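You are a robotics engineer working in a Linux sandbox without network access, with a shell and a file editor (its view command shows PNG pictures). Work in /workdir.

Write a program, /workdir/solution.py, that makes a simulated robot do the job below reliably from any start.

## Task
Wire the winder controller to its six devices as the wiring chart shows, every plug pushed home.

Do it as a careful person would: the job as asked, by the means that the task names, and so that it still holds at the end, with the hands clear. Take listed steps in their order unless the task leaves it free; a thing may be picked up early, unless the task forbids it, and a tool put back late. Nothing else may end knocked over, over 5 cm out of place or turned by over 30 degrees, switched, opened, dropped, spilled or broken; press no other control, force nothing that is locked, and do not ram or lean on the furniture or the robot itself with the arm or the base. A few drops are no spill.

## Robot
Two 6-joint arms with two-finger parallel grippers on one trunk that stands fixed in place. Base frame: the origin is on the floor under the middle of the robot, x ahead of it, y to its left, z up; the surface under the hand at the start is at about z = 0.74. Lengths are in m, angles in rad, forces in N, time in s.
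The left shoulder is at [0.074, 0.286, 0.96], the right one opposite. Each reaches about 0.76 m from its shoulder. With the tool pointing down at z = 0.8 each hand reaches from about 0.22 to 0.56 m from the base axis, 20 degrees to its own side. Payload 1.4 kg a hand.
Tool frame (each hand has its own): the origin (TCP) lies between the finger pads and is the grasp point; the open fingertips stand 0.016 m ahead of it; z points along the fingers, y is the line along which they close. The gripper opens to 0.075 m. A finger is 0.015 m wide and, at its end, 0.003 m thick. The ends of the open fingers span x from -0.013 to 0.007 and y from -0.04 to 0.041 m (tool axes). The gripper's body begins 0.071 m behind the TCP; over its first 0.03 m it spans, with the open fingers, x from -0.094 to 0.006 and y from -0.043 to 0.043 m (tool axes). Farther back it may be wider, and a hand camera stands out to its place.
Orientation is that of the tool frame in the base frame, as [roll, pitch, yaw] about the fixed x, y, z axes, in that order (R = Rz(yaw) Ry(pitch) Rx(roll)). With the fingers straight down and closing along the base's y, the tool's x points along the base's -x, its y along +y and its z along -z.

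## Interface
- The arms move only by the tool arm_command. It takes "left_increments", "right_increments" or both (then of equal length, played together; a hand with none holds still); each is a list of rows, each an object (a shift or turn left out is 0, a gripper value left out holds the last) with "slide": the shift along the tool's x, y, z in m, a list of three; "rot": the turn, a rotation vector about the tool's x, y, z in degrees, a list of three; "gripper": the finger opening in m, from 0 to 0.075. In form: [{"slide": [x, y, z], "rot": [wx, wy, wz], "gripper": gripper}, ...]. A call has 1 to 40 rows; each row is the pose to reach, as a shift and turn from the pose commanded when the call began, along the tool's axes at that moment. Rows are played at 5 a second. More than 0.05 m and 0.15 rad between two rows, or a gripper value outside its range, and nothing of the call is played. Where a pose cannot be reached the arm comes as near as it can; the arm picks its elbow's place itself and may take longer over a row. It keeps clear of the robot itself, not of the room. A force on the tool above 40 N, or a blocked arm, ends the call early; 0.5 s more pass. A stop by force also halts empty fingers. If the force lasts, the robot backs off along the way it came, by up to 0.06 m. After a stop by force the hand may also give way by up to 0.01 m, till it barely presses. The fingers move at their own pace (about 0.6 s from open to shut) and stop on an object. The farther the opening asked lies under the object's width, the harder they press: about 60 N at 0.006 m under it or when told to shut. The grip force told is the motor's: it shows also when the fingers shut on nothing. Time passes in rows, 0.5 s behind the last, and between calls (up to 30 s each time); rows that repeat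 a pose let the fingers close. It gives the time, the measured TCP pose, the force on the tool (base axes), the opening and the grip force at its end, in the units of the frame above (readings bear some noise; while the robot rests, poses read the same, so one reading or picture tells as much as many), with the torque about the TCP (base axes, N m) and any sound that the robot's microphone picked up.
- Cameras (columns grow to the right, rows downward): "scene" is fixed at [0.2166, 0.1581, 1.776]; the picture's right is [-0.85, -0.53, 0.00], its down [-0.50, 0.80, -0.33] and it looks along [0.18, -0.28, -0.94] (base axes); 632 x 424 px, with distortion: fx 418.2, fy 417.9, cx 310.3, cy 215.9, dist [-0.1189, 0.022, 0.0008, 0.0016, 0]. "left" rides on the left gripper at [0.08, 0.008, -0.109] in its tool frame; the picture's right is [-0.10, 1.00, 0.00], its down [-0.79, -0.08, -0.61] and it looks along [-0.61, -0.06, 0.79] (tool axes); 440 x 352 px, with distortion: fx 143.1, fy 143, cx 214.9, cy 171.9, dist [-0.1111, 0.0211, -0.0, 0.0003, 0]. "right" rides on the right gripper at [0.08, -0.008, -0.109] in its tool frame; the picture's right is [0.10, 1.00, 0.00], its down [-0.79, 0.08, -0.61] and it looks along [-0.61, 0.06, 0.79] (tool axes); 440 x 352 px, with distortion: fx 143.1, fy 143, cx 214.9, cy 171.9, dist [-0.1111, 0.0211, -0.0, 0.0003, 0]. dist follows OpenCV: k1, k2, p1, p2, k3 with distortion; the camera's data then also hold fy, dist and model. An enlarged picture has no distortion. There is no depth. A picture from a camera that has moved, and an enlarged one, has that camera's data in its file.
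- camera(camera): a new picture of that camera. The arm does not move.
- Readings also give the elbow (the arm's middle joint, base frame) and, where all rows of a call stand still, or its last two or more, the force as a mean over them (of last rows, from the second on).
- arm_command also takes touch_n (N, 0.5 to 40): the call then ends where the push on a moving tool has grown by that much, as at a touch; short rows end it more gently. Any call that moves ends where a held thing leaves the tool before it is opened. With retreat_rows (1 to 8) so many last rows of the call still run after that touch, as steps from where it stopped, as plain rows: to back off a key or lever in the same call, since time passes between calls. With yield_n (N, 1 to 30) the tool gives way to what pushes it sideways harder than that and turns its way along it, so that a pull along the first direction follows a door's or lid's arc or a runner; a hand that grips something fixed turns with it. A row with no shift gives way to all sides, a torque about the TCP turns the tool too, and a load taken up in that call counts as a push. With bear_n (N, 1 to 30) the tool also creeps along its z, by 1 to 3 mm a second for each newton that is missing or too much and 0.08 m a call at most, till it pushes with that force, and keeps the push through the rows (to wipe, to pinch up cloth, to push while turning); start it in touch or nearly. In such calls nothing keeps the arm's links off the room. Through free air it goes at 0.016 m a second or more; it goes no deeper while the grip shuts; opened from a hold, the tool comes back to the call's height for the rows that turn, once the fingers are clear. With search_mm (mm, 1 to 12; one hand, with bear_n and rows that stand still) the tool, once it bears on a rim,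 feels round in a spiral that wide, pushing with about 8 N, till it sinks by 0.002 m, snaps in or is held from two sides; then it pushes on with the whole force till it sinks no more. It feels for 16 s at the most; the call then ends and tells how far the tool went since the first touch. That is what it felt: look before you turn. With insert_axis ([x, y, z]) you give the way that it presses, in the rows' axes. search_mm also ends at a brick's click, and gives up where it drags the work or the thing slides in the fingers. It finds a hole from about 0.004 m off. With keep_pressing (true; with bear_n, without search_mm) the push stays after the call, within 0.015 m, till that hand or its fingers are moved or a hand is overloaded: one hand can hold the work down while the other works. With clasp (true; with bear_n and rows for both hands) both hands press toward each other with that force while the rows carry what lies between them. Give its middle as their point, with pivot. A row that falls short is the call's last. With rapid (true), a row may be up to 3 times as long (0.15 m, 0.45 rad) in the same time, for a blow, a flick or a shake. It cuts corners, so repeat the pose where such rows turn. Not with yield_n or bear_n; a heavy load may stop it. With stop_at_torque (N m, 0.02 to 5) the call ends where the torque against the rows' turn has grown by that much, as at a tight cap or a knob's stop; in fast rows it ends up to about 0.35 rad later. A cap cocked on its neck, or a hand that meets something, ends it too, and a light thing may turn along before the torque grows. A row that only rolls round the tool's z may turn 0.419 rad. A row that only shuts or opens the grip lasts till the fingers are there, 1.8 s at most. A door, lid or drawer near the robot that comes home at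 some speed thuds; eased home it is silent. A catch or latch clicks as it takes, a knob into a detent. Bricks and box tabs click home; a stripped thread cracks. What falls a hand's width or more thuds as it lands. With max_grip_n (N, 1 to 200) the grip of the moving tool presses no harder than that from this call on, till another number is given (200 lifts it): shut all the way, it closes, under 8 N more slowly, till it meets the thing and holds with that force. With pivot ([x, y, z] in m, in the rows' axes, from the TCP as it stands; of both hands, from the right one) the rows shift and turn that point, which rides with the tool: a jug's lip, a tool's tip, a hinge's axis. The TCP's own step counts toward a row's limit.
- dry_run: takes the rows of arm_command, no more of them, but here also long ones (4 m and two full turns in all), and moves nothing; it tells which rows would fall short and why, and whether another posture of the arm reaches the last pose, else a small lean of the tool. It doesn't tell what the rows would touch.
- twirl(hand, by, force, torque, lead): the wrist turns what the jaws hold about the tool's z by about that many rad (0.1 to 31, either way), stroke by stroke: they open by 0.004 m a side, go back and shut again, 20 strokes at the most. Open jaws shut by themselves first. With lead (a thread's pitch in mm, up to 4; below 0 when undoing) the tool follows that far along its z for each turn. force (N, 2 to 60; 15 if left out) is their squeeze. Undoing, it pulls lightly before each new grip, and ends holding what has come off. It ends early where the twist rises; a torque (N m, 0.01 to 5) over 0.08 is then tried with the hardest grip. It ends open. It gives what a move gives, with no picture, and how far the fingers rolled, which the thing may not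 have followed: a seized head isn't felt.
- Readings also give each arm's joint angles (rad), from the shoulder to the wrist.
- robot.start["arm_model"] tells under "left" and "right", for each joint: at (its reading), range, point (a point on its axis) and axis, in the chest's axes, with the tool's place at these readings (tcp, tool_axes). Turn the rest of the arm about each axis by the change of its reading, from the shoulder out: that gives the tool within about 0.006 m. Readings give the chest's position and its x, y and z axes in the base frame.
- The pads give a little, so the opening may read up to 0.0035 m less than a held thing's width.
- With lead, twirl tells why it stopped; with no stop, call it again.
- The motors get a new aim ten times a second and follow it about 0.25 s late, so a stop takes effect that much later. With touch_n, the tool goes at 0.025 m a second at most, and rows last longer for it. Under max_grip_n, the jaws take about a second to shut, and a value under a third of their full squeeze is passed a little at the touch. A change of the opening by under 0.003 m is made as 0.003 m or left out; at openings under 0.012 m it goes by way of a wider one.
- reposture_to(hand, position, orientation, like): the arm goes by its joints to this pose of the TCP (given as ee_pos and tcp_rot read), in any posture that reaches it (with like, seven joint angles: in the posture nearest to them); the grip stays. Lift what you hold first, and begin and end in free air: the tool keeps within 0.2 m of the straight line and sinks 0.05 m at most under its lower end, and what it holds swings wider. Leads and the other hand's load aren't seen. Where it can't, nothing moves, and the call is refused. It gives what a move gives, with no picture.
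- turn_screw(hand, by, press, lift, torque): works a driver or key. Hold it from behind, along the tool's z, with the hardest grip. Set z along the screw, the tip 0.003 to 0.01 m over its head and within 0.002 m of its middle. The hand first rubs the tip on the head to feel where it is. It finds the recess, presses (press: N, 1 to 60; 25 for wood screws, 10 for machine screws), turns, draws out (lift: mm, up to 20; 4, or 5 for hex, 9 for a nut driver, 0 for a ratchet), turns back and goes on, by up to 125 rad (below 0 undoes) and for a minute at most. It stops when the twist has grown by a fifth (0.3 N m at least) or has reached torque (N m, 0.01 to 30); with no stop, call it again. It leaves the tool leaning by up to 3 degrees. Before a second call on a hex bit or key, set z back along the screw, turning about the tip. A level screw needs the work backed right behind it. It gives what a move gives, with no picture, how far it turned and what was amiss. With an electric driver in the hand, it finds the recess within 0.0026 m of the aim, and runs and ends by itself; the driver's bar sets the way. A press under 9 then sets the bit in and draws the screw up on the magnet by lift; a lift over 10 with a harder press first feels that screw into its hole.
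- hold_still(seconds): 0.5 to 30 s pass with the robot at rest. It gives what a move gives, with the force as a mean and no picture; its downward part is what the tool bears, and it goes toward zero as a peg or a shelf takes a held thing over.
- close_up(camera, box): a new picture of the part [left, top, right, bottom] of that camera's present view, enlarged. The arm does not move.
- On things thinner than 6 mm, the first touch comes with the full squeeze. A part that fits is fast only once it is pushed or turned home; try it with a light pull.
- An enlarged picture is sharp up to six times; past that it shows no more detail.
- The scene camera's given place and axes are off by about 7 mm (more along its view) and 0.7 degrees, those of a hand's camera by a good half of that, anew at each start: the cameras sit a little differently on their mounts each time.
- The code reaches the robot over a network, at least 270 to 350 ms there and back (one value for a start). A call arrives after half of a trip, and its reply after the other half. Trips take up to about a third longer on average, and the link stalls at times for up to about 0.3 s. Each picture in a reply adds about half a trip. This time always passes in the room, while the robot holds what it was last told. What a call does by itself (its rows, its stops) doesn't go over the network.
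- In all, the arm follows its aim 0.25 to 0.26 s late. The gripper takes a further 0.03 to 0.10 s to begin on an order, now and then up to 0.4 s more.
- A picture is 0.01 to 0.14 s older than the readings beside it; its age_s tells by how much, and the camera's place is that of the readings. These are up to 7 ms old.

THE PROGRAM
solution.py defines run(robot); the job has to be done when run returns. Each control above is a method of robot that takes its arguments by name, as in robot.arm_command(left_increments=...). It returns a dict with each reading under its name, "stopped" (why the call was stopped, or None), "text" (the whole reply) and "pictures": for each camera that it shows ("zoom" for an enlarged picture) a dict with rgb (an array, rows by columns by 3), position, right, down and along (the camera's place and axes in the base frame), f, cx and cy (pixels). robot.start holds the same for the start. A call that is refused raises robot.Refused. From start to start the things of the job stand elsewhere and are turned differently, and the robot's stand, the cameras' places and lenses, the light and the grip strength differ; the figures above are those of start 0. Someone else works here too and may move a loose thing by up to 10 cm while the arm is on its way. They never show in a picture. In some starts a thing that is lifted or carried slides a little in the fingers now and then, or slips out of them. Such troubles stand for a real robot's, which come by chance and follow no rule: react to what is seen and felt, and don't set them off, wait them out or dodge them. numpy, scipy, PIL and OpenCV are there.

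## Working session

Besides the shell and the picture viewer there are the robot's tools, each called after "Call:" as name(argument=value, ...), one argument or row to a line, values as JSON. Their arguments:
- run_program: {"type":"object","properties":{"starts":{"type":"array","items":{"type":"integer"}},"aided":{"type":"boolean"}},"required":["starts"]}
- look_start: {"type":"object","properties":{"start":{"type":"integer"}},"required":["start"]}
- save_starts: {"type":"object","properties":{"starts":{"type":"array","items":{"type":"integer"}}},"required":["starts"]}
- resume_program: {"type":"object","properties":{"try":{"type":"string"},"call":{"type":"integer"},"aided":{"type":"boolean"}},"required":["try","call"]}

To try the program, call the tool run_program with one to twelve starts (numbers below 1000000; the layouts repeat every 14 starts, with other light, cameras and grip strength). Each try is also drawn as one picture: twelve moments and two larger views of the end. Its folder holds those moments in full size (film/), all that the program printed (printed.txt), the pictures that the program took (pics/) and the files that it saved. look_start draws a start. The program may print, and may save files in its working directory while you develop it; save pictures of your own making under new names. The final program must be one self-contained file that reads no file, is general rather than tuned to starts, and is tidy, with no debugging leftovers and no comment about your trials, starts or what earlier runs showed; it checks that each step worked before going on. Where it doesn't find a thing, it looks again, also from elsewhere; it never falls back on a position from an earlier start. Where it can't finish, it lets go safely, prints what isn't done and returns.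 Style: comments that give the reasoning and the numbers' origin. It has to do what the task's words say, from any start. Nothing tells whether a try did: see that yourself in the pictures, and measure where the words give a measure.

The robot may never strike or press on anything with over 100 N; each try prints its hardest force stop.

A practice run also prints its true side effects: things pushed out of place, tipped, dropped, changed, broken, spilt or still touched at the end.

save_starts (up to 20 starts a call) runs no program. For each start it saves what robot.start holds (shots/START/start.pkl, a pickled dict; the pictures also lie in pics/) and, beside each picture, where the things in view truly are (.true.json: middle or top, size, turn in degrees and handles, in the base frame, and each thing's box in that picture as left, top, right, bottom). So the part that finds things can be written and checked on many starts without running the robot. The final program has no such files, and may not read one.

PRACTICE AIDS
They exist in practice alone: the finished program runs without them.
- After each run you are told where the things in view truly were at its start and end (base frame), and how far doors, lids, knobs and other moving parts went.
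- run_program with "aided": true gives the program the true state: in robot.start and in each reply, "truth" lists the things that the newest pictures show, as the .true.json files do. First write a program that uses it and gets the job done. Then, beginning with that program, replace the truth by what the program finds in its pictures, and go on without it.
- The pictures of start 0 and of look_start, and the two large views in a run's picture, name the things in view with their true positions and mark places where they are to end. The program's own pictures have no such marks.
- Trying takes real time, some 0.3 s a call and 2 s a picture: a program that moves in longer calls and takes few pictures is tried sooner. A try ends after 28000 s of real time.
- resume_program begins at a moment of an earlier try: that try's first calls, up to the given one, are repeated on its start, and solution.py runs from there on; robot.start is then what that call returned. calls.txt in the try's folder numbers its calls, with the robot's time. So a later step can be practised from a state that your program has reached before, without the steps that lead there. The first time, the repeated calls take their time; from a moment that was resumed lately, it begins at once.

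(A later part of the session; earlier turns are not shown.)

```bash
cd /workdir; cat src/50_space.py src/60_bench.py
```

```text
# ---- Room to move, and ways to hold a plug -------------------------------------------------
def corners(low, high):
    return np.array(list(itertools.product(*zip(low, high))), float)


def hand_points(arm, opening):
    """Points on the outside of a hand, in its tool frame: fingers, body, wrist, and the camera on its stick."""
    sections = finger_sections(opening)
    fingers = np.linspace(sections[:, :-1], sections[:, 1:], 3, endpoint=False)
    body = list(itertools.product(np.linspace(-0.094, 0.006, 6), (-0.043, 0, 0.043), (-0.071, -0.1)))
    wrist = [(0.04 * math.cos(angle) - 0.044, 0.04 * math.sin(angle), z) for angle in CIRCLE[::6] for z in (-0.13, -0.17)]
    camera = arm.mount[:3, 3] + corners([-0.012] * 3, [0.012] * 3)
    stick = np.linspace([0.0, 0.0, -0.112], arm.mount[:3, 3], 5)
    return np.concatenate([np.reshape(part, (-1, 3)) for part in (fingers, sections[:, -1], body, wrist, camera, stick)])


def hand_boxes(arm, opening):
    """The same hand as boxes, the gap between its fingers included, to hold against thin things."""
    steps = np.linspace(FINGER[0, 0], FINGER[-1, 0], 8)
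    front, rear, thick = (np.interp(-(steps[1:] + steps[:-1]) / 2, -FINGER[:, 0], FINGER[:, k]) for k in (1, 2, 3))
    side = opening / 2 + thick
    boxes = [*zip(zip(front, -side, steps[1:]), zip(rear, side, steps[:-1])),
             ((-0.094, -0.043, -0.17), (0.006, 0.043, steps[-1])), (arm.mount[:3, 3] - (0.08, 0.012, 0.012), arm.mount[:3, 3] + 0.012)]
    return Boxes([(np.eye(4), low, high) for low, high in boxes])


class Boxes:
    """Obstacles, each a frame with a box's low and high corner in it."""

    def __init__(self, boxes):
        self.boxes = boxes

    def clearance(self, tools, points, margins=0.0):
        """For each pose, the least distance from the points that ride with it to any box; 50 mm at the most."""
        world = carry(tools[..., None, :, :], points)
        least = np.full(world.shape[:-2], 0.05)
        for where, low, high in self.boxes if world.size else []:
            local = (world - where[:3, 3]) @ where[:3, :3]
            beyond = np.maximum(low - local, local - high)
            deepest = np.maximum(np.maximum(beyond[..., 0], beyond[..., 1]), beyond[..., 2])
            if deepest.min() < 0.05:
                least = np.minimum(least, (np.where(deepest > 0, norm(np.maximum(beyond, 0)), deepest) - margins).min(-1))
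        return least

    def solids(self):
        return [carry(where, corners(low, high)) for where, low, high in self.boxes]


def furniture(cell):
    """The controller, the chart behind it and the devices, measured in pictures squared up to their faces."""
    floor, boxes = BENCH_Z - SOCKET_Z, []
    for row in cell.rows:
        if row == "controller":
            boxes += [(cell.row_frame(row), (0, -0.188, floor), (0.066, 0.188, 0.055)),
                      (cell.row_frame(row), (0, -0.215, floor), (0.066, 0.215, floor + 0.003)),
                      (cell.row_frame(row), (0.105, -0.29, floor), (0.4, 0.27, 0.35))]
        else:
            for socket in cell.sockets(row):
                boxes += [(socket, (0, -0.027, floor), (0.09, 0.027, 0.027)),
                          (socket, (-0.002, -0.039, floor), (0.1, 0.039, floor + 0.007))]
    return boxes


# The trunk overhangs the bench's near edge: the robot stops a hand that comes into this box.
TRUNK = np.eye(4), (-0.2, -0.46, 0.77), (0.185, 0.46, 0.89)
PLUG_BOX = (TAIL + 0.004, -0.008, -0.008), (PIN_TIP - 0.002, 0.008, 0.008)
PLUG_POINTS = surface([TAIL, BARREL_REAR, NUT_FRONT, PIN_TIP], [0.0035, 0.008, 0.0087, 0.005], CIRCLE[::12])
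PAD_MIDDLE = -0.009                                # the pads lie on the barrel's rear two thirds


def rolled(angle):
    return pose(turn(AHEAD, angle), np.zeros(3))


def back_by(distance):
    return pose(np.eye(3), np.multiply.outer(-np.asarray(distance), AHEAD))


def seat(socket):
    """The frame of a plug that is home: its nut bears on the face."""
    return socket @ back_by(NUT_FRONT)


class Grasp:
    """A way to take a lying plug. The hand is tilted along the plug, and may be rolled round it to get past a
    wall, or be turned off its line (the closing fingers square it up), or face it from the pin's side."""

    def __init__(self, tilt, roll, swing, flipped):
        self.tilt, self.roll, self.swing, self.flipped = rad(tilt), rad(roll), rad(swing), flipped
        self.opening = 2 * (BARREL_RADIUS / math.cos(self.swing) + 0.012 * math.tan(abs(self.swing)) + 0.0045)
        # How far the tips can reach past the plug's axis with the lower one 1 mm off the bench.
        self.depth = (LYING_Z - BENCH_Z - 0.001 - (self.opening / 2 + 0.002) * math.sin(abs(self.roll))) / math.cos(self.roll)
        axes = tool_axes(0.0, self.tilt)
        front, rear = (apply(axes, FINGER[:3, [k, 3, 0]] * [1, 0, 1]) for k in (1, 2))
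        height = rear[0, 2] + self.depth
        front = np.r_[rear[:1], front]
        middle = sum(np.interp(height, edge[:, 2], edge[:, 0]) for edge in (front, rear)) / 2
        hold = pose(turn(UP, math.pi * flipped), np.zeros(3)) @ pose(axes, [-middle, 0, -height])
        self.hold = back_by(-PAD_MIDDLE) @ hold                                  # the tool in the held plug's frame
        self.take = back_by(-PAD_MIDDLE) @ pose(turn(UP, self.swing), np.zeros(3)) @ rolled(self.roll) @ hold
        self.cost = abs(roll) / 12 + (swing / 12) ** 2 + max(0.0, 0.005 - self.depth) / 0.001


GRASPS = [grasp for options in itertools.product((5, 15, 22, 29, 35, 40), (-22, -15, -8, 0, 8, 15, 22),
                                                 (-24, -12, 0, 12, 24), (False, True))
          if (grasp := Grasp(*options)).depth > 0.0015]
CORD_GRASPS = [Grasp(tilt, 0, 0, flipped) for tilt in (0, 10) for flipped in (False, True)]
HOVER = 0.04 * UP
HANG_BEHIND = 0.08                                 # a hoisted cord curves back this far before it hangs straight
LEAD_IN = 0.045                                    # the straight run up to a socket


def shortfall(value, least, enough):
    """A cost: 0 with enough, rising to 4 at the least that will do, and prohibitive under it."""
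    return np.where(value < least, 100.0, 4 * np.clip((enough - value) / (enough - least), 0, 1) ** 2)


def reach_cost(arm, *tools):
    return shortfall(np.min([arm.room(tool) for tool in tools], 0), 0.04, 0.3)


def take_costs(arm, plug, grasps, fixed, loose, raised):
    """The cost of each grasp for a lying plug, among fixed boxes, loose plugs and the points of raised cords."""
    tools = plug @ [grasp.take for grasp in grasps]
    costs = reach_cost(arm, tools, shifted(tools, HOVER)) + [grasp.cost for grasp in grasps]
    raised = raised[norm(raised - plug[:3, 3]) < 0.19]
    # What lies over the plug would be lifted with it.
    over = Boxes([(plug, (BARREL_REAR - 0.005, -BARREL_RADIUS, -0.01), (PIN_TIP, BARREL_RADIUS, 0.1))])
    costs += shortfall(over.clearance(np.eye(4), raised), 0.002, 0.012)
    for opening in {grasp.opening for grasp in grasps}:
        which = (costs < 50) & [grasp.opening == opening for grasp in grasps]
        points = hand_points(arm, opening)
        # Only the fingertips are placed by sight; the rest of the hand may be off by 3 degrees round them.
        costs[which] += shortfall(fixed.clearance(tools[which], points, 0.05 * norm(points)), -0.001, 0.008)
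        # Other plugs give way, and so does an arch by a few millimetres.
        costs[which] += np.minimum(shortfall(loose.clearance(tools[which], points), -0.002, 0.005), 12)
        costs[which] += 2 * shortfall(hand_boxes(arm, opening).clearance(inverse(tools[which]), raised), -0.003, 0.012)
    return costs


def push_cost(arm, socket, hold, fixed, rolls=np.radians(np.arange(-35, 36, 5.0))):
    """The least cost of pushing a plug home that is held so, and the roll round the socket that gives it."""
    rolls = np.atleast_1d(rolls)
    before, home = (seat(socket) @ back_by(distance) @ rolled(rolls) @ hold for distance in (LEAD_IN, 0.0))
    costs = reach_cost(arm, before, home) + np.abs(rolls) / rad(20)
    joints = arm.solve(home)
    aims = joints + arm.winding(joints, inverse(hold)[:3, 3], 25 * socket[:3, 0])
    low, high = arm.chain.limits.T
    costs += shortfall(np.minimum(aims - low, high - aims).min(-1), -0.1, 0.1)
    costs += shortfall(fixed.clearance(home, hand_points(arm, 2 * BARREL_RADIUS)), 0.004, 0.013)
    # Far from the shoulder, its friction lets the hand rise and sink by jerks.
    costs += shortfall(-norm(flat(socket[:3, 3] - arm.chain.point[0])), -0.7, -0.45) * 2
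    return costs.min(), rolls[costs.argmin()]


def hoisted(arm, tool, over, length):
    """Poses that let so much of a lead hang 50 mm clear over places on the bench.

    For a short length the tool keeps its axes. Higher up the arm gets only with the hand stretched out,
    and within 0.2 to 0.5 m of its shoulder.
    """
    height = (BENCH_Z + 0.05 + length) * UP
    if length < 0.3:
        return pose(tool[..., :3, :3], flat(over) + height)
    out = flat(over - arm.chain.point[0])
    place = flat(arm.chain.point[0]) + unit(out) * np.clip(norm(out) + HANG_BEHIND, 0.2, 0.5)[..., None]
    return pose(tool_axes(heading_of(out), rad(80)), place + height)


def eased(arm, tools, tether):
    """The poses, leaned away from the shoulder and lowered as little as the arm and the tether need; and the cost."""
    lean, drop = np.array(list(itertools.product(np.radians(np.arange(0, 76, 15)), np.arange(0, 0.13, 0.04)))).T
    tools = tools[..., None, :, :]
    out = unit(flat(tools[..., :3, 3] - arm.chain.point[0]))
    options = pose(turn(np.cross(out, UP) * lean[:, None]) @ tools[..., :3, :3], tools[..., :3, 3] - drop[:, None] * UP)
    costs = lean / rad(60) + drop / 0.02 + 100 * (arm.room(options) < 0.08) + 100 * ((options[..., 2, 3] < BENCH_Z + 0.06) & (drop > 0))
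    if tether:
        costs += 100 * (norm(options[..., :3, 3] - tether[0]) > tether[1])
    best = costs.argmin(-1)[..., None, None, None]
    return np.take_along_axis(options, best, -3)[..., 0, :, :], costs.min(-1)


# ---- Looking round and getting about -------------------------------------------------------
# The controller stands ahead of the robot and the devices to both sides: the inward heading of each row.
ROW_HEADING = {"controller": 0.0, "left": rad(90), "right": rad(-90)}
BENCH_MIDDLE = np.array([0.39, -0.08, SOCKET_Z])   # the middle of the hands' reach, as the survey's first aim


class Bench:
    """What is known of the bench, and the moves that keep clear of it."""

    def __init__(self, robot):
        self.robot = robot
        self.left, self.right = self.arms = [Arm(robot, side) for side in ("left", "right")]
        self.cell = Cell(self.arms)
        self.lying = {colour: [] for colour in COLOURS}    # frames of the loose plugs that have been seen
        self.cords = {}                                    # colour -> points along that lead
        self.crossings = np.zeros((0, 3))                  # where a cord runs over a loose plug
        self.seated = {}                                   # a socket's name (row, place in the row) -> colour
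        self.unsure = {}                                   # of those, the ones to be looked at -> how far out is too far

    def socket(self, name):
        return self.cell.sockets(name[0])[name[1]]

    def seats(self, colour):
        return [seat(self.socket(name))[:3, 3] for name in self.seated if self.seated[name] == colour]

    def fixed(self):
        plugs = [(seat(self.socket(name)), *PLUG_BOX) for name in self.seated]
        return Boxes([TRUNK, *furniture(self.cell), *plugs])

    def before_controller(self, back, side):
        """Places on the bench, by their distance from the controller's face and to the left of its middle."""
        return carry(self.cell.row_frame("controller"), np.stack(np.broadcast_arrays(-back, side, LYING_Z - SOCKET_Z), -1))

    def travel(self, arm, goal, opening=None, held=None, tether=None, step=0.045):
        """Sends the hand to a pose by the shortest of some ways that keeps clear.

        held: a plug's frame in the tool's; tether: a point, and how far from it the hand may get.
        """
        if goal is not arm.rest:
            self.park(self.arms[arm is self.left])
        points = hand_points(arm, max(arm.width, opening or 0))
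        if held is not None:
            points = np.concatenate([points, carry(held, PLUG_POINTS)])
        # Loose plugs and the cords' arches count as a layer over the bench.
        obstacles = Boxes([*self.fixed().boxes, (np.eye(4), (-1, -2, 0), (2, 2, BENCH_Z + 0.03))])
        start = arm.end
        ends = obstacles.clearance(np.array([start, goal]), points)
        best = math.inf, None
        for rise, by_joints, detour in itertools.product((0, 0.03, 0.07, 0.12, 0.2), (False, True), (0, 0.05, 0.12)):
            height = min(start[2, 3], goal[2, 3]) + rise
            first, last = (shifted(end, UP * max(0.0, height - end[2, 3])) for end in (start, goal))
            middle = between(first, last, 0.5)
            middle = shifted(middle, detour * unit(flat(BENCH_MIDDLE - 0.05 * AHEAD - middle[:3, 3])))
            vias = [via for via in (first, *([middle] if detour else []), last)
                    if min(sum(gap(via, end)) for end in (start, goal)) > 0.001] + [goal]
            length = sum(gap(a, b)[0] for a, b in zip([start, *vias], vias)) + 0.02 * by_joints
            if length < best[0]:
                path = arm.path(vias, step, by_joints)
                cost = length + self.way_cost(arm, path, obstacles, points, ends, tether)
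                best = min(best, (cost, path), key=lambda item: item[0])
        if best[0] > 50:
            raise Trouble(f"no clear way for the {arm.side} hand")
        arm.add(best[1], opening)

    @staticmethod
    def way_cost(arm, path, obstacles, points, ends, tether):
        """In m of detour. Near its ends a way need have no more room than they have."""
        start = arm.end
        path = np.concatenate([[arm.solve(start)], path])
        steps = np.abs(np.diff(path, axis=0)).max()
        tools = arm.reached(np.linspace(path[:-1], path[1:], 3)[1:].swapaxes(0, 1).reshape(-1, 6))
        if steps > 0.5 or arm.room(tools).min() < min(0.01, arm.room(start) - 0.01):
            return 100.0
        if tether:
            drawn = norm(tools[:, :3, 3] - tether[0])
            if drawn.max() > max(tether[1], drawn[0] + 0.003, drawn[-1] + 0.003):
                return 100.0
        away = norm(tools[:, None, :3, 3] - [start[:3, 3], tools[-1, :3, 3]])
        wanted = np.minimum(0.03, (ends + 0.3 * away).min(1) - 0.002)
        lack = np.maximum(wanted - obstacles.clearance(tools, points), 0).max()
        return 100.0 if lack > 0.018 else 20 * lack + max(0.0, steps - 0.2)

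    def park(self, arm):
        if not arm.parked:
            self.travel(arm, arm.rest)
            arm.arrive()
            arm.parked = True

    def view_of(self, arm, point, heading, slant, distance, zoom):
        """A picture of a point from a slant, with the fingers open; None where the arm cannot get there."""
        tool = arm.viewpoint(point, heading, slant, distance)
        if tool is None:
            return None
        self.travel(arm, tool, FULL_OPEN)
        return arm.look(point, zoom)

    def find_row(self, arm, row, slant, distance, zoom):
        """Looks till a picture shows the row whole: again at the rings it saw, else along the bench for some."""
        heading = ROW_HEADING[row]
        inward, along = level(heading), level(heading + rad(90))
        first = (self.cell.row_frame(row)[:3, 3] if row in self.cell.rows
                 else BENCH_MIDDLE + inward * (0.14 if row == "controller" else 0.34))
        aims = [first + a * inward + b * along for a, b in ((0, 0), (0, 0.1), (0, -0.1), (0.1, 0), (-0.1, 0))]
        for attempt in range(8):
            aim = aims.pop(0) if aims else first
            view = self.view_of(arm, aim, heading + rad(12 * (attempt // 2 % 3) * (-1) ** attempt),
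                                rad(slant), distance, zoom * 0.95 ** attempt)
            if view is not None:
                if row in self.cell.add(view):
                    return view
                rings = [carry(view.camera, ring[1]) for ring in view.rings if ring[0] == row]
                if rings:                          # their middle lies toward the missing ones, as seen from the aim
                    aims.insert(0, np.r_[(1.5 * np.mean(rings, 0) - 0.5 * aim)[:2], SOCKET_Z])
        raise Trouble(f"the {row} sockets were not found")

    def survey(self):
        """Each hand looks at all three rows; the sockets and both arms' errors are fitted to what they saw."""
        # Row, swing off its heading and slant (degrees), distance, zoom. A swung look need not show the row whole.
        looks = {self.right: [("controller", 0, 62, 0.36, 1.9), ("controller", 20, 52, 0.3, 2), ("right", 0, 52, 0.3, 2),
                              ("right", 30, 48, 0.28, 2), ("left", 0, 60, 0.4, 2.4)],
                 self.left: [("right", 0, 62, 0.45, 3), ("controller", -20, 62, 0.34, 1.9), ("left", 0, 46, 0.3, 2),
                             ("left", -35, 50, 0.3, 2)]}
        for arm in looks:
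            tips = []
            for row, swing, slant, distance, zoom in looks[arm]:
                if swing == 0:
                    self.find_row(arm, row, slant, distance, zoom)
                elif view := self.view_of(arm, self.cell.row_frame(row)[:3, 3], ROW_HEADING[row] + rad(swing),
                                          rad(slant), distance, zoom):
                    self.cell.add(view)
                if len(tips) < 3:
                    tips.append(arm.look(carry(arm.tool, finger_apexes(0).mean(0)), 4))
            rays = find_apexes(tips)
            if rays is not None:
                self.cell.apexes[arm] = finger_apexes(tips[0].width), rays
        misfit = self.cell.fit()
        for view in self.cell.views:
            self.note_plugs(view)
        print(f"survey: misfit {misfit:.2f}", {row: np.round(numbers, 3).tolist() for row, numbers in self.cell.rows.items()})  # dbg

    def chart_views(self):
        """Pictures of the chart behind the controller, and a place near it: first from the scene camera, then a hand's."""
        controller = self.cell.row_frame("controller")
        for arm in self.arms:
            self.park(arm)
        scene = View(self.robot.start["pictures"]["scene"])
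        outline = scene.project(carry(controller, corners((0.11, -0.29, 0.0), (0.3, 0.27, 0.2))))
        box = np.clip([outline.min(0), outline.max(0)], 0, scene.rgb.shape[1::-1]).ravel().tolist()
        yield View(self.robot.close_up(camera="scene", box=box)["pictures"]["zoom"]), carry(controller, [0.2, 0, 0.12])
        for arm, side in itertools.product(self.arms, (0.0, 0.1, -0.1)):
            place = carry(controller, [0.2, side, 0.09])
            if view := self.view_of(arm, place, heading_of(controller[:3, 0]), rad(55), 0.42, 2):
                yield view, place

    def read_chart(self):
        """The wiring that the chart shows: colour -> the names of its two sockets."""
        devices = [(row, k) for row in ("left", "right") for k in range(ROW_COUNT[row])]
        labels, readings = {name: [] for name in devices}, []

        def note_labels(views):
            for view, name in itertools.product(filter(None, views), devices):
                if norm(view.eye - self.socket(name)[:3, 3]) < 0.4 and (text := device_label(view, self.socket(name))):
                    labels[name].append(text)

        note_labels(self.cell.views)
        for count, (view, place) in enumerate(self.chart_views()):
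            DEBUG(view, "chart")  # dbg
            readings += chart_readings(view, place)
            if count == 1:                         # the labels may be to blame, so they get a closer look too
                note_labels([self.view_of(arm, carry(self.cell.row_frame(arm.side), LABEL_MIDDLE), 0.0, rad(20), 0.28, 2.5)
                             for arm in self.arms])
            if wiring := match_chart(readings, labels):
                return wiring
        raise Trouble("the wiring chart could not be read")

    def hidden(self, view):
        """The pixels of the controller, chart and devices, and of the fingers."""
        return hull_mask(view, Boxes(furniture(self.cell)).solids(), 2) | masks_of(view)["fingers"]

    def note_plugs(self, view):
        """Brings the list of loose plugs up to date with what a view shows."""
        hidden = hull_mask(view, self.fixed().solids()[1:], 1)

        def in_sight(plug):
            pixels = view.project(carry(plug, [[TAIL, 0, 0], [0, 0, 0], [NUT_FRONT, 0, 0]]))
            covered = pick_pixels(view, hidden | masks_of(view)["fingers"], pixels, outside=True)
            return not covered.any() and norm(plug[:3, 3] - view.eye) < 0.45

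        view.plugs = {}
        for colour in COLOURS:
            count, known = 2 - len(self.seats(colour)), self.lying[colour]
            # A plug that is partly hidden by a cord is believed only where one was seen before.
            found = [fit_lying(view, plug)[0] for score, plug in (find_plugs(view, colour, hidden) if count else [])
                     if score > (0.4 if any(alike(plug, old) for old in known) else 0.7)]
            unseen = [old for old in known if not in_sight(old) and all(gap(old, plug)[0] > 0.03 for plug in found)]
            view.plugs[colour], self.lying[colour] = found, (found + unseen)[:count]

    def look_down(self, aim, heading=0.0, slant=rad(12)):
        """Notes the plugs round a place on the bench, with the hand that is out if that can get near enough."""
        for arm, nearer in itertools.product(sorted(self.arms, key=lambda arm: arm.parked), (0.0, 0.07, 0.14)):
            tool = arm.viewpoint(aim + nearer * unit(flat(arm.chain.point[0] - aim)), heading, slant, 0.36, 30)
            if tool is not None:
                self.travel(arm, tool, FULL_OPEN)
                # The picture's far part is the wider, so it is centred beyond the aim.
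                view = arm.look(aim + 0.02 * level(heading), 2.1 + 3 * nearer)
                self.note_plugs(view)
                return view
        return None

    def look_round(self):
        """Two views from above bring the loose plugs and all cords up to date."""
        hand = min(self.arms, key=lambda arm: arm.parked).end[:3, 3]
        aims = sorted(self.before_controller(0.17, np.array([0.17, -0.17])), key=lambda aim: norm(aim - hand))
        views = [(view, self.hidden(view)) for aim in aims if (view := self.look_down(aim))]
        plugs = [*itertools.chain(*self.lying.values()), *(seat(self.socket(name)) for name in self.seated)]
        for colour in COLOURS:
            points, eyes = [np.zeros((0, 3))], [np.zeros((0, 3))]
            for view, hidden in views:
                # Nuts and pins glint as white as the white cord.
                metal = colour == "white" and hull_mask(view, [part for plug in plugs for part in plug_solids(plug, 0.002)[:2]])
                seen = cord_points(view, colour, hidden | metal)
                back, side, _ = carry(inverse(self.cell.row_frame("controller")), seen).T
                points.append(seen[(-0.31 < back) & (back < 0.07) & (np.abs(side) < 0.42)])
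                eyes.append(0 * points[-1] + view.eye)
            self.cords[colour] = raise_arches(np.concatenate(points), np.concatenate(eyes), self.seats(colour))
        # A cord that runs over a plug is as much in the way as an arch.
        self.crossings = np.reshape([plug[:3, 3] + 0.012 * UP for view, hidden in views for colour in COLOURS
                                     for plug in view.plugs[colour] if crossed(view, colour, plug, hidden)], (-1, 3))
        [DEBUG(view, "top", lying=self.lying, cords=self.cords, crossings=self.crossings) for view, hidden in views]  # dbg

    def search(self, enough):
        """Looks farther out and from aside, till enough has been seen."""
        for back, side, heading, slant in ((0.0, 0.3, 0, 22), (0.2, 0.25, 60, 30), (0.25, 0.0, 0, 5), (0.2, -0.25, -60, 30),
                                           (0.0, -0.3, 0, 22), (0.1, 0.0, 40, 30), (0.1, 0.0, -40, 30)):
            if not enough():
                self.look_down(self.before_controller(back, side), rad(heading), rad(slant))
```

```bash
cd /workdir; cat src/70_hands.py
```

```text
# ---- Handling a lead -----------------------------------------------------------------------
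PIN_LENGTH = PIN_TIP - NUT_FRONT
PLUG_WIDTH = 0.0135, 0.0165                        # the 16 mm barrel reads 15; a cord caught beside it adds 2.5
CORD_WIDTH = 0.001, 0.0055                         # the pads give, so the 4.4 mm cord reads less
IN_HAND_SPREAD = np.array([0.004, 0.0007, 0.002, 0.1, 0.03])     # flat pads leave a plug free in their plane only
TWISTS = np.radians([0, 6, 12, 6, 0, -6, -12, -6])
BEFORE_FACE = -0.008                               # from here the camera sees both the pin and the hole
# Limits of the depth as read: a canted pin wedges at 4 to 6 mm, and one that is short of its catch is 8 mm in.
ON_RIM, WEDGED, HOME = 0.0025, 0.007, 0.0098
# How far a plug may seem to stand out: half way to one short of its catch, or less if it was not heard to snap in.
MOST_OUT, MOST_OUT_UNHEARD = 0.002, 0.001


class Push:
    """A held plug on its way into a socket. Depths are those of the pin's tip inside the face.

    A cant of two degrees jams the pin against any push that the arm can give. The soft wrist tips by
    that much for each 7 mm that its aim lies beyond the pin, so the aim only ever sweeps up from
    behind, while the force comes from winding up the joints. Twisting to and fro frees the rest.
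    """

    def __init__(self, arm, socket, held, roll):
        self.arm, self.socket, self.held, self.roll = arm, socket, held, roll

    def tool_at(self, depth, twist=0.0):
        return seat(self.socket) @ back_by(PIN_LENGTH - np.asarray(depth)) @ rolled(self.roll + twist) @ inverse(self.held)

    @property
    def depth(self):
        """As the motors read it, which is too deep by 0.4 mm for each newton of push."""
        return carry(inverse(self.socket) @ self.arm.tool @ self.held, PIN_TIP * AHEAD)[0]

    def bear(self, depths, forces=0.0, twisting=False):
        """Adds rows that aim at these depths and bear along the socket with these forces."""
        depths, forces = np.broadcast_arrays(depths, forces)
        free = twisting * TWISTS[self.arm.room(self.tool_at(ON_RIM, TWISTS)) > 0.02]
        twists = np.clip(np.resize(TWISTS, len(depths)), free.min(initial=0), free.max(initial=0))
        path = self.arm.solve(self.tool_at(depths, twists))
        self.arm.add(path, winding=self.arm.winding(path, self.held[:3, 3], np.outer(forces, self.socket[:3, 0])))

    def enter(self):
        """Takes a last bearing just before the face, then sets the pin in with a light push."""
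        self.bear([-0.005, -0.0025])
        self.arm.play()
        STATE(self, "before")  # dbg
        self.arm.take_bearings()
        self.bear([-0.0005, 0.0015, 0.0015])
        self.bear(np.linspace(0.001, 0.003, 9), np.minimum(np.arange(3, 12), 8), twisting=True)

    def drive(self, depth):
        """Pushes on from a depth, ever harder; tells whether the plug was heard to snap in."""
        for force, least in ((24, ON_RIM), (29, WEDGED), (33, HOME)):      # the robot stops at 40 N
            end = np.clip(depth + 0.002, 0.01, PIN_LENGTH)
            self.bear(np.linspace(depth, end, 13), force * np.minimum(np.linspace(0.45, 1.4, 13), 1), twisting=True)
            self.bear([end, end], [10, 3])         # eased off, the depth reads true
            self.arm.play()
            STATE(self, f"drive {force}")  # dbg
            if "snap" in self.arm.heard or self.depth < least:
                break
            depth = self.depth - 0.002
        return "snap" in self.arm.heard

    def withdraw(self):
        """Draws the pin out, pulling harder as long as it sticks; tells whether it came."""
        for force in (2, 6, 12):
            self.bear([self.depth - 0.003], np.linspace(0, -force, 9), twisting=True)
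            self.arm.play()
            STATE(self, f"pull {force}")  # dbg
            if self.depth < -0.002:
                self.arm.take_bearings()
                return True
        return False


class Hands(Bench):
    """Taking, laying and plugging in. Each of these checks itself, and raises Trouble if it didn't work."""

    def pinch(self, arm, tool, grasp, narrow, widths, up=UP):
        """Goes down to a grasp's pose and shuts the fingers."""
        # The fingers narrow while their tips are still above any cord that lies alongside, so as not to catch it.
        above = shifted(tool, max(0.0, grasp.depth - 0.001) * up)
        arm.follow([shifted(tool, 0.02 * up), above, above], grasp.opening, step=0.01)
        arm.play()
        short = (arm.tool - above)[:3, 3] @ up
        if short < 0.005:
            arm.grip(narrow)
            arm.follow([shifted(tool, -0.001 * up)] * 3)
            arm.grip(0.0)
            arm.play()
        print("  down", np.round((arm.tool - tool)[:3, 3] * 1000, 1), f"short {short * 1000:.1f} width {arm.width * 1000:.1f}", arm.hitch or "")  # dbg
        if not widths[0] < arm.width < widths[1]:
            DEBUG(arm.look(tool[:3, 3], 2), "bad grip")  # dbg
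            self.let_go(arm, up)
            raise Trouble("the fingers were held up" if short >= 0.005 else "the fingers shut on the wrong thing")

    def take_plug(self, arm, colour, plug, grasp):
        """Picks a plug up and gives its frame in the tool's."""
        self.travel(arm, shifted(plug @ grasp.take, HOVER), 0.045)
        view = arm.look(plug[:3, 3], 3.5)
        self.note_plugs(view)
        DEBUG(view, "hover", plug=(view.plugs[colour] or [plug])[0])  # dbg
        near = [other for other in view.plugs[colour] if alike(plug, other)]
        if not near:
            raise Trouble(f"the {colour} plug is no longer where it was seen")
        print("  plug", np.round(near[0][:3, 3] * 1000, 1), "moved", np.round((near[0] - plug)[:3, 3] * 1000, 1))  # dbg
        self.pinch(arm, near[0] @ grasp.take, grasp, 2 * BARREL_RADIUS + 0.002, PLUG_WIDTH)
        arm.follow([shifted(arm.end, HOVER)], step=0.02)
        self.lying[colour] = [other for other in self.lying[colour] if other is not near[0]]
        return inverse(grasp.hold)

    def take_cord(self, arm, colour, stretch, grasp):
        """Picks a cord up at a straight stretch."""
        self.travel(arm, shifted(stretch @ grasp.take, HOVER), 0.045)
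        view = arm.look(stretch[:3, 3], 2.5)
        DEBUG(view, "cord", plug=stretch)  # dbg
        seen = straight_stretch(cord_points(view, colour, self.hidden(view)), stretch[:3, 3])
        if seen is None or abs(seen[:3, 0] @ stretch[:3, 0]) < 0.9:
            raise Trouble(f"the {colour} cord is no longer where it was seen")
        self.pinch(arm, shifted(stretch, seen[:3, 3] - stretch[:3, 3]) @ grasp.take, grasp, 0.013, CORD_WIDTH)
        arm.follow([shifted(arm.end, HOVER)], step=0.02)

    @staticmethod
    def held_plug(view, colour, held):
        """How a plug truly lies in the fingers: its frame in the tool's."""
        if view.width < PLUG_WIDTH[0]:
            raise Trouble(f"the {colour} plug slipped out of the fingers")
        expected = view.tool @ held
        plug, share = fit_plug(view, expected, expected, IN_HAND_SPREAD)
        if share < 0.75:                           # it may have slid or tipped, farther than a fit reaches
            slides = np.array(list(itertools.product(np.arange(-0.016, 0.0161, 0.002), [0], np.arange(-0.008, 0.0081, 0.002))))
            plugs = (expected @ pose(turn(ACROSS, np.radians(np.arange(-36, 37, 6)))[:, None], slides)).reshape(-1, 4, 4)
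            starts = plugs[np.argsort(-plug_likeness(view, colour, plugs))[:24:3]]
            other, more = max((fit_plug(view, start, start, IN_HAND_SPREAD) for start in starts), key=lambda fit: fit[1])
            if more > max(0.7, share + 0.1):
                plug = other
            print(f"  other fit {more:.2f}")  # dbg
        moved = inverse(expected) @ plug  # dbg
        print("  in hand", np.round(moved[:3, 3] * 1000, 1), np.round(np.degrees(turn_vector(moved[:3, :3])), 1), f"{share:.2f}", view.width)  # dbg
        return inverse(view.tool) @ plug

    @staticmethod
    def let_go(arm, way):
        """Opens the fingers with no load on them, and draws the hand back."""
        arm.follow([arm.end] * 2)
        arm.grip(0.028)
        arm.follow([shifted(arm.end, 0.045 * way)], step=0.02)

    def put_down(self, arm, held, plug, tether=None):
        """Lays the held plug on the bench and lets go of it."""
        tool = plug @ inverse(held)
        self.travel(arm, shifted(tool, HOVER), held=held, tether=tether)
        arm.follow([shifted(tool, 0.002 * UP)], step=0.015)
        self.let_go(arm, UP)
        arm.arrive()

    def lay(self, arm, length, spot, end, held=None, tether=None):
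        """Draws the lead out from under other cords by lifting it till it hangs, and lays it down on top of them.

        The plug at that length from the hand lands on the spot; the hand ends at the end pose.
        """
        first, top = hoisted(arm, arm.end, arm.end[:3, 3], length), hoisted(arm, end, spot, length)
        # A hand that sinks as fast as it moves off leaves the lead straight, and neither drags nor pushes its plug.
        away = flat(end[:3, 3] - spot)
        sunk = min(0.6 * length, norm(away))
        share = min(1.0, (sunk + 0.05) / (top[2, 3] - end[2, 3]))
        halfway = pose(between(top, end, share)[:3, :3], flat(spot) + sunk * unit(away) + (BENCH_Z + length - sunk) * UP)
        for tool, step in ((first, 0.04), (top, 0.025), (shifted(top, -0.045 * UP), 0.015), (halfway, 0.035)):
            tool, cost = eased(arm, tool, tether)
            print("  lay", np.round(tool[:3, 3], 3), f"{cost:.1f}") if cost else None  # dbg
            if cost < 50:
                self.travel(arm, tool, held=held, tether=tether, step=step)
        self.travel(arm, end, held=held, tether=tether, step=0.035)

    def insert(self, arm, colour, name, held, tether):
        """Pushes the held plug home and lets go of it."""
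        push = Push(arm, self.socket(name), held, push_cost(arm, self.socket(name), inverse(held), self.fixed())[1])
        self.travel(arm, push.tool_at(PIN_LENGTH - LEAD_IN), held=held, tether=tether)
        for _ in range(4):
            arm.follow([push.tool_at(BEFORE_FACE)], step=0.0125)
            view = arm.look(push.socket[:3, 3], 4)
            push.held = self.held_plug(view, colour, push.held)
            seen, score = fit_socket(view, name[0], push.socket, view.tool @ push.held)
            print("  socket", np.round((inverse(push.socket) @ seen)[:3, 3] * 1000, 1), f"{score:.2f}", "depth", round(push.depth * 1000, 1))  # dbg
            DEBUG(view, "near", plug=view.tool @ push.held, socket=seen)  # dbg
            if score > 0.7:
                push.socket = seen
            home = push.tool_at(PIN_LENGTH)
            if min(arm.room(home), self.fixed().clearance(home, hand_points(arm, arm.width))) < 0:
                raise Trouble(f"the {colour} plug cannot be pushed home as it is held")
            # After a large correction the pin's place is looked at once more.
            if gap(view.tool, push.tool_at(BEFORE_FACE))[1] > rad(6):
                continue
            push.enter()
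            snapped = push.drive(0.001)
            if snapped or push.depth > HOME or not push.withdraw():
                self.seated[name] = colour
                if not snapped:
                    self.unsure[name] = MOST_OUT_UNHEARD
                return self.leave(push)
        arm.follow([push.tool_at(-0.02)], step=0.01)
        raise Trouble(f"the {colour} plug did not go home")

    def leave(self, push):
        """Takes the load off a plug that is in its socket, and lets go of it."""
        push.bear([min(push.depth + 0.001, PIN_LENGTH)])
        self.let_go(push.arm, -push.arm.end[:3, 2])

    def push_again(self, arm, name, grasp, out):
        """Takes hold of a plug that stands so far out of its socket, and pushes it home."""
        roll = push_cost(arm, self.socket(name), grasp.hold, self.fixed())[1]
        plug = seat(self.socket(name)) @ back_by(out)
        up = (plug @ rolled(roll))[:3, 2]
        self.travel(arm, shifted(plug @ rolled(roll) @ grasp.hold, 0.04 * up), 0.045)
        view = arm.look(plug[:3, 3], 3.5)
        seen, score = fit_socket(view, name[0], self.socket(name), plug)
        DEBUG(view, "again", plug=plug, socket=seen)  # dbg
        socket = seen if score > 0.7 else self.socket(name)
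        plug = seat(socket) @ back_by(out) @ rolled(roll)
        self.pinch(arm, plug @ grasp.hold, grasp, 2 * BARREL_RADIUS + 0.002, PLUG_WIDTH, up)
        push = Push(arm, socket, inverse(arm.tool) @ plug, roll)
        push.drive(PIN_LENGTH - out - 0.002)
        self.leave(push)
```

```bash
cd /workdir; cat src/80_job.py src/90_run.py
```

```text
# ---- Choosing what to do next ----------------------------------------------------------------
# A plug taken straight into a socket; spot is where the lead's other plug is laid, if that is loose too.
Connection = namedtuple("Connection", "cost arm colour name plug grasp spot")
# A lead held at a plug or a stretch of cord and laid down anew, so that one of its plugs lands as given.
Relaying = namedtuple("Relaying", "cost arm colour hold grasp at_plug length landing end tether")
PLAIN_GRASP = Grasp(35, 0, 0, False)
TURNED_ROUND = pose(turn(UP, math.pi), np.zeros(3))
RELAYING_COST = 24                                 # a grasp that costs more than this is the worse choice


def cheapest(steps):
    return min((step for step in steps if step.cost < 50), key=lambda step: step.cost, default=None)


def distance_to(points, others):
    """For each point, how far off the nearest of the others is, as seen from above."""
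    return cdist(points[:, :2], others[:, :2]).min(1, initial=1.0)


class Planner(Hands):
    """Weighs the ways to go on. A cost of 4 is a tight fit in one respect; from 50 on a way is out of the question."""

    def __init__(self, robot):
        super().__init__(robot)
        self.wiring = {}                           # colour -> the names of its two sockets
        self.pushes = {}                           # (side, socket name) -> the cost of pushing, for each grasp
        self.misses = []                           # the tool's poses in picks that failed
        self.setbacks = Counter()                  # colour -> steps that did not seat a plug

    def empty(self, colour):
        return [name for name in self.wiring[colour] if name not in self.seated]

    def homes(self, colour):
        return [seat(self.socket(name)) for name in self.wiring[colour]]

    def push_costs(self, arm, name):
        if (arm.side, name) not in self.pushes:
            others = [(seat(self.socket(other)), *PLUG_BOX) for names in self.wiring.values() for other in names if other != name]
            fixed = Boxes([TRUNK, *furniture(self.cell), *others])
            # Tilted by 35 degrees the hand is clear of the face, and its camera still of the bench.
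            by_tilt = {grasp.tilt: push_cost(arm, self.socket(name), grasp.hold, fixed)[0] + abs(grasp.tilt - PLAIN_GRASP.tilt) / rad(15)
                       for grasp in GRASPS if not (grasp.roll or grasp.swing or grasp.flipped)}
            self.pushes[arm.side, name] = np.array([by_tilt[grasp.tilt] + 100 * grasp.flipped for grasp in GRASPS])
        return self.pushes[arm.side, name]

    def raised(self, but=None):
        points = np.concatenate([self.crossings, *(points for colour, points in self.cords.items() if colour != but)])
        return points[points[:, 2] > RAISED_Z]

    def take_costs(self, arm, plug, grasps):
        loose = Boxes([(other, *PLUG_BOX) for plugs in self.lying.values() for other in plugs
                       if other is not plug and gap(other, plug)[0] < 0.1])
        costs = take_costs(arm, plug, grasps, self.fixed(), loose, self.raised())
        for miss in self.misses:
            # After a miss, a grasp that has the hand's body 30 mm elsewhere gets its chance first.
            if norm(miss[:3, 3] - plug[:3, 3]) < 0.025:
                bodies = carry(plug @ [grasp.take for grasp in grasps], -0.1 * UP)
                costs += 8 + 12 * (norm(bodies - carry(miss, -0.1 * UP)) < 0.03)
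        return costs

    def spots(self):
        """Places to lay a plug: between the rows of devices, and no nearer to the bench's edge than they are."""
        back, side = np.meshgrid(np.arange(0.07, 0.27, 0.015), np.arange(-0.26, 0.27, 0.02))
        return self.before_controller(back.ravel(), side.ravel())

    def landing_costs(self, colour, plugs, name):
        """How badly placed each of these plugs would be, to be taken into the named socket."""
        middles, tools = plugs[:, :3, 3], plugs @ PLAIN_GRASP.take
        pushes = [self.push_costs(arm, name).min() for arm in self.arms]
        costs = np.min([reach_cost(arm, tools, shifted(tools, HOVER)) + push - min(pushes)
                        + shortfall(Boxes([TRUNK]).clearance(tools, hand_points(arm, 0.02)), 0.005, 0.03)
                        for arm, push in zip(self.arms, pushes)], 0)
        # A plug lands within some 30 mm of its aim, and may swing round; the hand's camera needs 0.15 m behind it.
        costs += shortfall(middles[:, 0] - TRUNK[2][0], 0.06, 0.17)
        others = [plug[:3, 3] for other in COLOURS if other != colour for plug in self.lying[other]]
        costs += 2 * np.minimum(shortfall(distance_to(middles, np.vstack([self.raised(colour), *others])), 0.02, 0.07), 10)
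        costs += np.minimum(shortfall(distance_to(middles - 0.13 * plugs[:, :3, 0], self.raised(colour)), 0.0, 0.03), 4) / 2
        cords = np.concatenate([points for other, points in self.cords.items() if other != colour])
        return costs + np.minimum(shortfall(distance_to(middles, cords), 0.0, 0.025), 4) / 3

    def connection(self, colour):
        """The cheapest way to take one of a lead's plugs straight into a socket, if there is one."""
        ways = []
        for arm, plug in itertools.product(self.arms, self.lying[colour]):
            takes = self.take_costs(arm, plug, GRASPS)
            for name in self.empty(colour):
                costs = takes + self.push_costs(arm, name)
                if costs.min() < RELAYING_COST + 4 * self.setbacks[colour]:
                    cost, spot = (0, None) if self.seats(colour) else self.best_spot(arm, colour, name)
                    # Changing hands takes time.
                    ways.append(Connection(costs.min() + cost + arm.parked, arm, colour, name, plug, GRASPS[costs.argmin()], spot))
        return min(ways, key=lambda way: way.cost, default=None)

    def best_spot(self, arm, colour, name):
        """Where a lead's other plug is to land while the first goes into the named socket, and the cost of that."""
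        home, (other,) = seat(self.socket(name)), set(self.wiring[colour]) - {name}
        spots = self.spots()
        out = flat(spots - home[:3, 3])
        slack, bend = LEAD_SPAN - norm(out), np.abs(angle_about(UP, -home[:3, 0], out))
        keep = (slack > 0) & (slack < 0.25) & (bend < rad(75))
        spots, out, slack, bend = spots[keep], out[keep], slack[keep], bend[keep]
        beyond = norm(flat(hoisted(arm, home, spots, LEAD_SPAN)[:, :3, 3] - spots)) - HANG_BEHIND
        costs = (self.landing_costs(colour, frame(spots, unit(out)), other)
                 + (slack / 0.06) ** 2 + (bend / rad(35)) ** 2 + (beyond / 0.03) ** 2)
        return min(costs.min(), 25), spots[costs.argmin()]

    def holds(self, colour):
        """Ways to get hold of a lead: (frame there, whether it is a plug's, length of lead to the plug to be laid).

        A cord's frame points toward that plug: the loose one, or of two the farther one.
        """
        points, seats = self.cords[colour], self.seats(colour)
        holds = [(plug, True, 0.0 if seats else LEAD_SPAN) for plug in self.lying[colour]]
        if len(points) > 20:
            ends = [*seats, *(plug[:3, 3] for plug in self.lying[colour]), points[norm(points - points.mean(0)).argmax()]]
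            along = lengths_along(points, ends[0])
            others = np.concatenate([cord for other, cord in self.cords.items() if other != colour])
            # The fingers keep 25 mm from a plug's cone, and clear of the other cords.
            for length in np.arange(0.07, min(LEAD_SPAN, along.max()) - 0.06, 0.02):
                stretch = straight_stretch(points, points[np.abs(along - length).argmin()])
                if stretch is not None and distance_to(stretch[None, :3, 3], others)[0] > 0.011:
                    local = carry(inverse(stretch), points)
                    near = norm(local) < 0.02
                    onward = bool(seats) or length < LEAD_SPAN / 2
                    if (local[near, 0] @ (along[near] - along[near].mean()) > 0) != onward:
                        stretch = stretch @ TURNED_ROUND
                    holds.append((stretch, False, LEAD_SPAN - length if onward else length))
        return holds

    def relaying(self, colour):
        """The cheapest way to lay a lead anew, so that one of its plugs can be taken."""
        seats, fixed, takes = self.seats(colour), self.fixed(), []
        for (hold, at_plug, length), arm in itertools.product(self.holds(colour), self.arms):
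            grasps = GRASPS if at_plug else CORD_GRASPS
            costs = self.take_costs(arm, hold, grasps) + 2 * (not at_plug) + (length / 0.04 if seats else 0)
            takes.append((costs.min(), arm, hold, grasps[costs.argmin()], at_plug, length))
        spots, ways = self.spots()[::3], level(np.radians(np.arange(0, 360, 30)))
        landings = frame(np.repeat(spots, len(ways), 0), np.tile(ways, (len(spots), 1)))
        placing = np.min([self.landing_costs(colour, landings, name) for name in self.empty(colour)], 0)
        landings, placing = landings[placing < placing.min() + 12], placing[placing < placing.min() + 12]
        steps = []
        for cost, arm, hold, grasp, at_plug, length in sorted(takes, key=lambda take: take[0])[:8]:
            ends = landings @ back_by(length) @ (TURNED_ROUND if at_plug and length else np.eye(4))
            tools = shifted(ends @ grasp.hold, HOVER)
            costs = placing + reach_cost(arm, tools, ends @ grasp.hold) + 100 * (distance_to(ends[:, :3, 3], self.spots()) > 0.04)
            tether = (seats[0], LEAD_SPAN - length - 0.02) if seats else None
            if tether:
                costs += 100 * (norm(tools[:, :3, 3] - tether[0]) > tether[1])
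                # The cord is to run on toward its seat, and not to double back.
                costs += 4 * (1 - dot(landings[:, :3, 0], unit(ends[:, :3, 3] - tether[0])))
            fair = costs < 50
            if fair.any():
                costs[fair] += shortfall(fixed.clearance(tools[fair], hand_points(arm, 0.028)), 0.01, 0.03)
                costs[fair] += eased(arm, hoisted(arm, tools[fair], landings[fair, :3, 3], length), tether)[1]
                best = costs.argmin()
                steps.append(Relaying(cost + costs[best], arm, colour, hold, grasp, at_plug, length, landings[best], ends[best], tether))
        return cheapest(steps)

    def outlooks(self, loose):
        """For each wholly loose lead, what all of them will cost to take if that one goes first.

        Each finished lead stands in the way of the later ones, with its two plugs and its arches.
        """
        unfinished = [colour for colour in COLOURS if self.empty(colour)]
        nothing, arches = Boxes([]), np.reshape([point for colour in COLOURS for point in self.cords[colour] if point[2] > RAISED_Z], (-1, 3))
        costs = {}                                 # colour -> finished lead (or None) -> the cost of each way to take it
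        for colour in loose:
            costs[colour] = {other: [RELAYING_COST] for other in (None, *unfinished)}
            for arm, plug in itertools.product(self.arms, self.lying[colour]):
                pushes = np.min([self.push_costs(arm, name) for name in self.wiring[colour]], 0)
                now = take_costs(arm, plug, GRASPS, self.fixed(), nothing, arches) + pushes
                good = np.argsort(now)[:30]
                costs[colour][None] += list(now[good])
                for other in set(unfinished) - {colour}:
                    loop, plugs = final_loop(*self.homes(other)), Boxes([(home, *PLUG_BOX) for home in self.homes(other)])
                    later = take_costs(arm, plug, [GRASPS[k] for k in good], plugs, nothing, loop[loop[:, 2] > RAISED_Z])
                    costs[colour][other] += list(later + pushes[good])
            # A lead that runs under a seated plug has to be dragged out along the wall, where it may snag.
            for other in set(unfinished) - {colour}:
                under = distance_to(np.array(self.homes(other))[:, :3, 3], self.cords[colour]).min() < 0.03
                costs[colour][other] = np.add(costs[colour][other], 5 * under)

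        @functools.cache
        def total(first, rest):
            cost = np.max([costs[first][other] for other in (None, *unfinished) if other != first and other not in rest], 0).min()
            # A lead that has to be laid anew is drawn out the more easily, the fewer lie over it.
            cost += 2 * (len(loose) - len(rest)) * (cost >= RELAYING_COST)
            return cost + min((total(other, rest - {other}) for other in rest), default=0)

        return {colour: total(colour, frozenset(loose) - {colour}) for colour in loose}

    def next_step(self):
        """A lead that is begun is finished first, as its loose plug would get buried; setbacks put a lead off."""
        unfinished = [colour for colour in COLOURS if self.empty(colour)]
        outlooks = self.outlooks([colour for colour in unfinished if not self.seats(colour)])
        ranks, steps = {}, {}
        for colour in unfinished:
            steps[colour] = self.connection(colour)
            # What lies on a plug for now may be gone after another lead's turn.
            now = steps[colour].cost / 4 if steps[colour] else 10
            ranks[colour] = 5 * self.setbacks[colour] + (outlooks[colour] - min(outlooks.values()) + now if colour in outlooks else -15)
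            print(f"    {colour} rank {ranks[colour]:.1f} outlook {outlooks.get(colour, 0):.1f}", (way := steps[colour]) and f"{way.cost:.1f} {way.arm.side} {way.name} {np.round(way.plug[:2, 3], 3)}")  # dbg
        for colour in sorted(unfinished, key=ranks.get):
            # Each lead has two plugs; one that has not been seen may be the better one to take.
            if steps[colour] is None and len(self.lying[colour]) < len(self.empty(colour)):
                self.search(lambda: len(self.lying[colour]) == len(self.empty(colour)))
            if step := steps[colour] or self.connection(colour) or self.relaying(colour):
                return step
        return None


# ---- The job -------------------------------------------------------------------------------
MOST_STEPS = 45                                    # twelve plugs and four looks at them make 16, if all goes well


class Job(Planner):
    def take(self, arm, colour, hold, grasp, at_plug=True):
        try:
            return (self.take_plug if at_plug else self.take_cord)(arm, colour, hold, grasp)
        except Trouble:
            self.misses.append(hold @ grasp.take)
            raise

    def relay(self, step):
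        held = self.take(step.arm, step.colour, step.hold, step.grasp, step.at_plug)
        self.lying[step.colour] = []
        if step.length:
            self.lay(step.arm, step.length, step.landing[:3, 3], shifted(step.end @ step.grasp.hold, HOVER), held, step.tether)
            self.let_go(step.arm, UP)
        else:
            self.put_down(step.arm, held, step.landing, step.tether)

    def connect(self, step):
        arm, colour, home = step.arm, step.colour, seat(self.socket(step.name))
        tether = next(((place, LEAD_SPAN - 0.005) for place in self.seats(colour)), None)
        held = self.take(arm, colour, step.plug, step.grasp)
        roll = rolled(push_cost(arm, self.socket(step.name), inverse(held), self.fixed())[1])
        try:
            if tether:
                # A long straight run leaves the cord behind its plug, and not across the next sockets.
                for distance in (0.16, 0.12, 0.08):
                    tool = shifted(home @ back_by(distance) @ roll @ inverse(held), 0.035 * UP)
                    if arm.room(tool) > 0.1 and self.fixed().clearance(tool, hand_points(arm, arm.width)) > 0.02:
                        self.travel(arm, tool, held=held, tether=tether)
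                        break
            else:
                self.lying[colour] = []
                self.lay(arm, LEAD_SPAN, step.spot, shifted(home @ back_by(LEAD_IN) @ roll @ inverse(held), 0.03 * UP), held)
            self.insert(arm, colour, step.name, held, tether)
        except Trouble:
            # Next time another tilt of the hand, or the other arm, gets its chance.
            self.pushes[arm.side, step.name] += [2 + 2 * (grasp.tilt == step.grasp.tilt) for grasp in GRASPS]
            arm.play()
            if arm.width > PLUG_WIDTH[0]:
                self.set_aside(arm, colour, step.name, held, tether)
            raise

    def set_aside(self, arm, colour, name, held, tether):
        """Lays a plug that did not go home on a free spot nearby, to be taken anew."""
        here, spots = arm.end @ held, self.spots()[::2]
        ways = level(heading_of(here[:3, 0]) + np.radians([0, 45, -45]))
        plugs = frame(np.repeat(spots, len(ways), 0), np.tile(ways, (len(spots), 1)))
        tools = plugs @ inverse(held)
        costs = (self.landing_costs(colour, plugs, name) + norm(plugs[:, :3, 3] - here[:3, 3]) / 0.04
                 + reach_cost(arm, tools, shifted(tools, HOVER))
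                 + shortfall(self.fixed().clearance(tools, hand_points(arm, 0.028)), 0.005, 0.02))
        if tether:
            costs += 100 * (norm(tools[:, :3, 3] - tether[0]) > tether[1] - 0.02)
        self.put_down(arm, held, plugs[costs.argmin()], tether)

    def step(self):
        """Looks at the bench, and plugs one plug in or lays one lead anew."""
        self.look_round()
        step = self.next_step()
        if step is None:
            self.misses = []
            raise Trouble("no lead can be taken as it lies")
        print(type(step).__name__, step.colour, step.arm.side, f"cost {step.cost:.1f}", np.round(np.degrees([step.grasp.tilt, step.grasp.roll, step.grasp.swing])), step.grasp.flipped, *((step.name, np.round(step.plug[:2, 3], 3), round(math.degrees(heading_of(step.plug[:3, 0]))), "spot", step.spot) if isinstance(step, Connection) else (step.hold[:2, 3], step.at_plug, round(step.length, 3), "landing", step.landing[:2, 3], step.landing[:2, 0])), "t", max(arm.reply["time"] for arm in self.arms))  # dbg
        self.setbacks[step.colour] += 1
        if isinstance(step, Connection):
            self.connect(step)
            self.setbacks[step.colour] = 0
            if not any(map(self.empty, COLOURS)):  # any plug may have been tugged at since it went in
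                self.unsure = dict.fromkeys(self.seated, MOST_OUT) | self.unsure
        else:
            self.relay(step)

    def inspect(self):
        """Looks at three sockets side by side: a plug that is missing is struck off, one that stands out is pushed again."""
        hand = min(self.arms, key=lambda arm: arm.parked).end[:3, 3]
        row, k = min(self.unsure, key=lambda name: norm(self.socket(name)[:3, 3] - hand))
        outs = {name: [] for name in self.unsure if name[0] == row and name[1] // 3 == k // 3}
        middle, views = self.socket((row, k // 3 * 3 + 1)), 0
        arm = min(self.arms, key=lambda arm: norm(arm.chain.point[0] - middle[:3, 3]))
        for swing in (0, 25, -25):                 # a doubt is settled from both sides
            view = self.view_of(arm, carry(middle, -0.01 * AHEAD), heading_of(middle[:3, 0]) + rad(swing), rad(35), 0.27, 2.6)
            views += view is not None
            DEBUG(view, "inspect") if view else None  # dbg
            for name in outs if view else []:
                if (out := standing_out(view, row, self.socket(name), self.seated[name])) is not None:
                    outs[name].append(out)
            if all(seen and np.median(seen) < self.unsure[name] - 0.0005 for name, seen in outs.items()):
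                break
        print("inspect", {name: np.round(np.array(seen) * 1000, 1).tolist() for name, seen in outs.items()})  # dbg
        if not views:
            raise Trouble(f"the {row} sockets cannot be looked at")
        for name, seen in outs.items():
            if not seen:
                del self.seated[name]
            elif np.median(seen) > self.unsure[name]:
                self.unsure[name] = MOST_OUT
                arm = min(self.arms, key=lambda arm: self.push_costs(arm, name).min())
                grasp = GRASPS[(self.push_costs(arm, name) + [grasp.cost for grasp in GRASPS]).argmin()]
                self.pushes[arm.side, name] += [1 + 2 * (other.tilt == grasp.tilt) for other in GRASPS]
                self.push_again(arm, name, grasp, float(np.median(seen)))
                continue
            del self.unsure[name]

    def prepare(self):
        self.survey()
        self.wiring = self.read_chart()

    def attempt(self, action):
        """After trouble the move that was begun is finished, and what a hand still holds is let go of."""
        try:
            action()
        except (Trouble, self.robot.Refused, ValueError, cv2.error) as trouble:
            print("Trouble:", trouble)
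            traceback.print_exc(file=sys.stdout) if not isinstance(trouble, Trouble) else None  # dbg
            for arm in self.arms:
                arm.play()
                if arm.width < 0.02:
                    self.let_go(arm, UP)
                    arm.play()

    def not_done(self):
        return [f"the {colour} plug is not known to be home in {row} socket {k + 1}" for colour in self.wiring
                for row, k in self.wiring[colour] if (row, k) not in self.seated or (row, k) in self.unsure]

    def work(self):
        for _ in range(3):
            if not self.wiring:
                self.attempt(self.prepare)
        for _ in range(MOST_STEPS):
            CHECKPOINT(self)  # dbg
            if self.not_done():
                self.attempt(self.inspect if self.unsure else self.step)
        for arm in 2 * self.arms:                  # a hand that is stopped on its way gets a second chance
            self.attempt(lambda: self.park(arm))
        print("; ".join(self.not_done()) or ("All twelve plugs are home." if self.wiring else "Nothing is wired."))


def run(robot):
    Job(robot).work()
```

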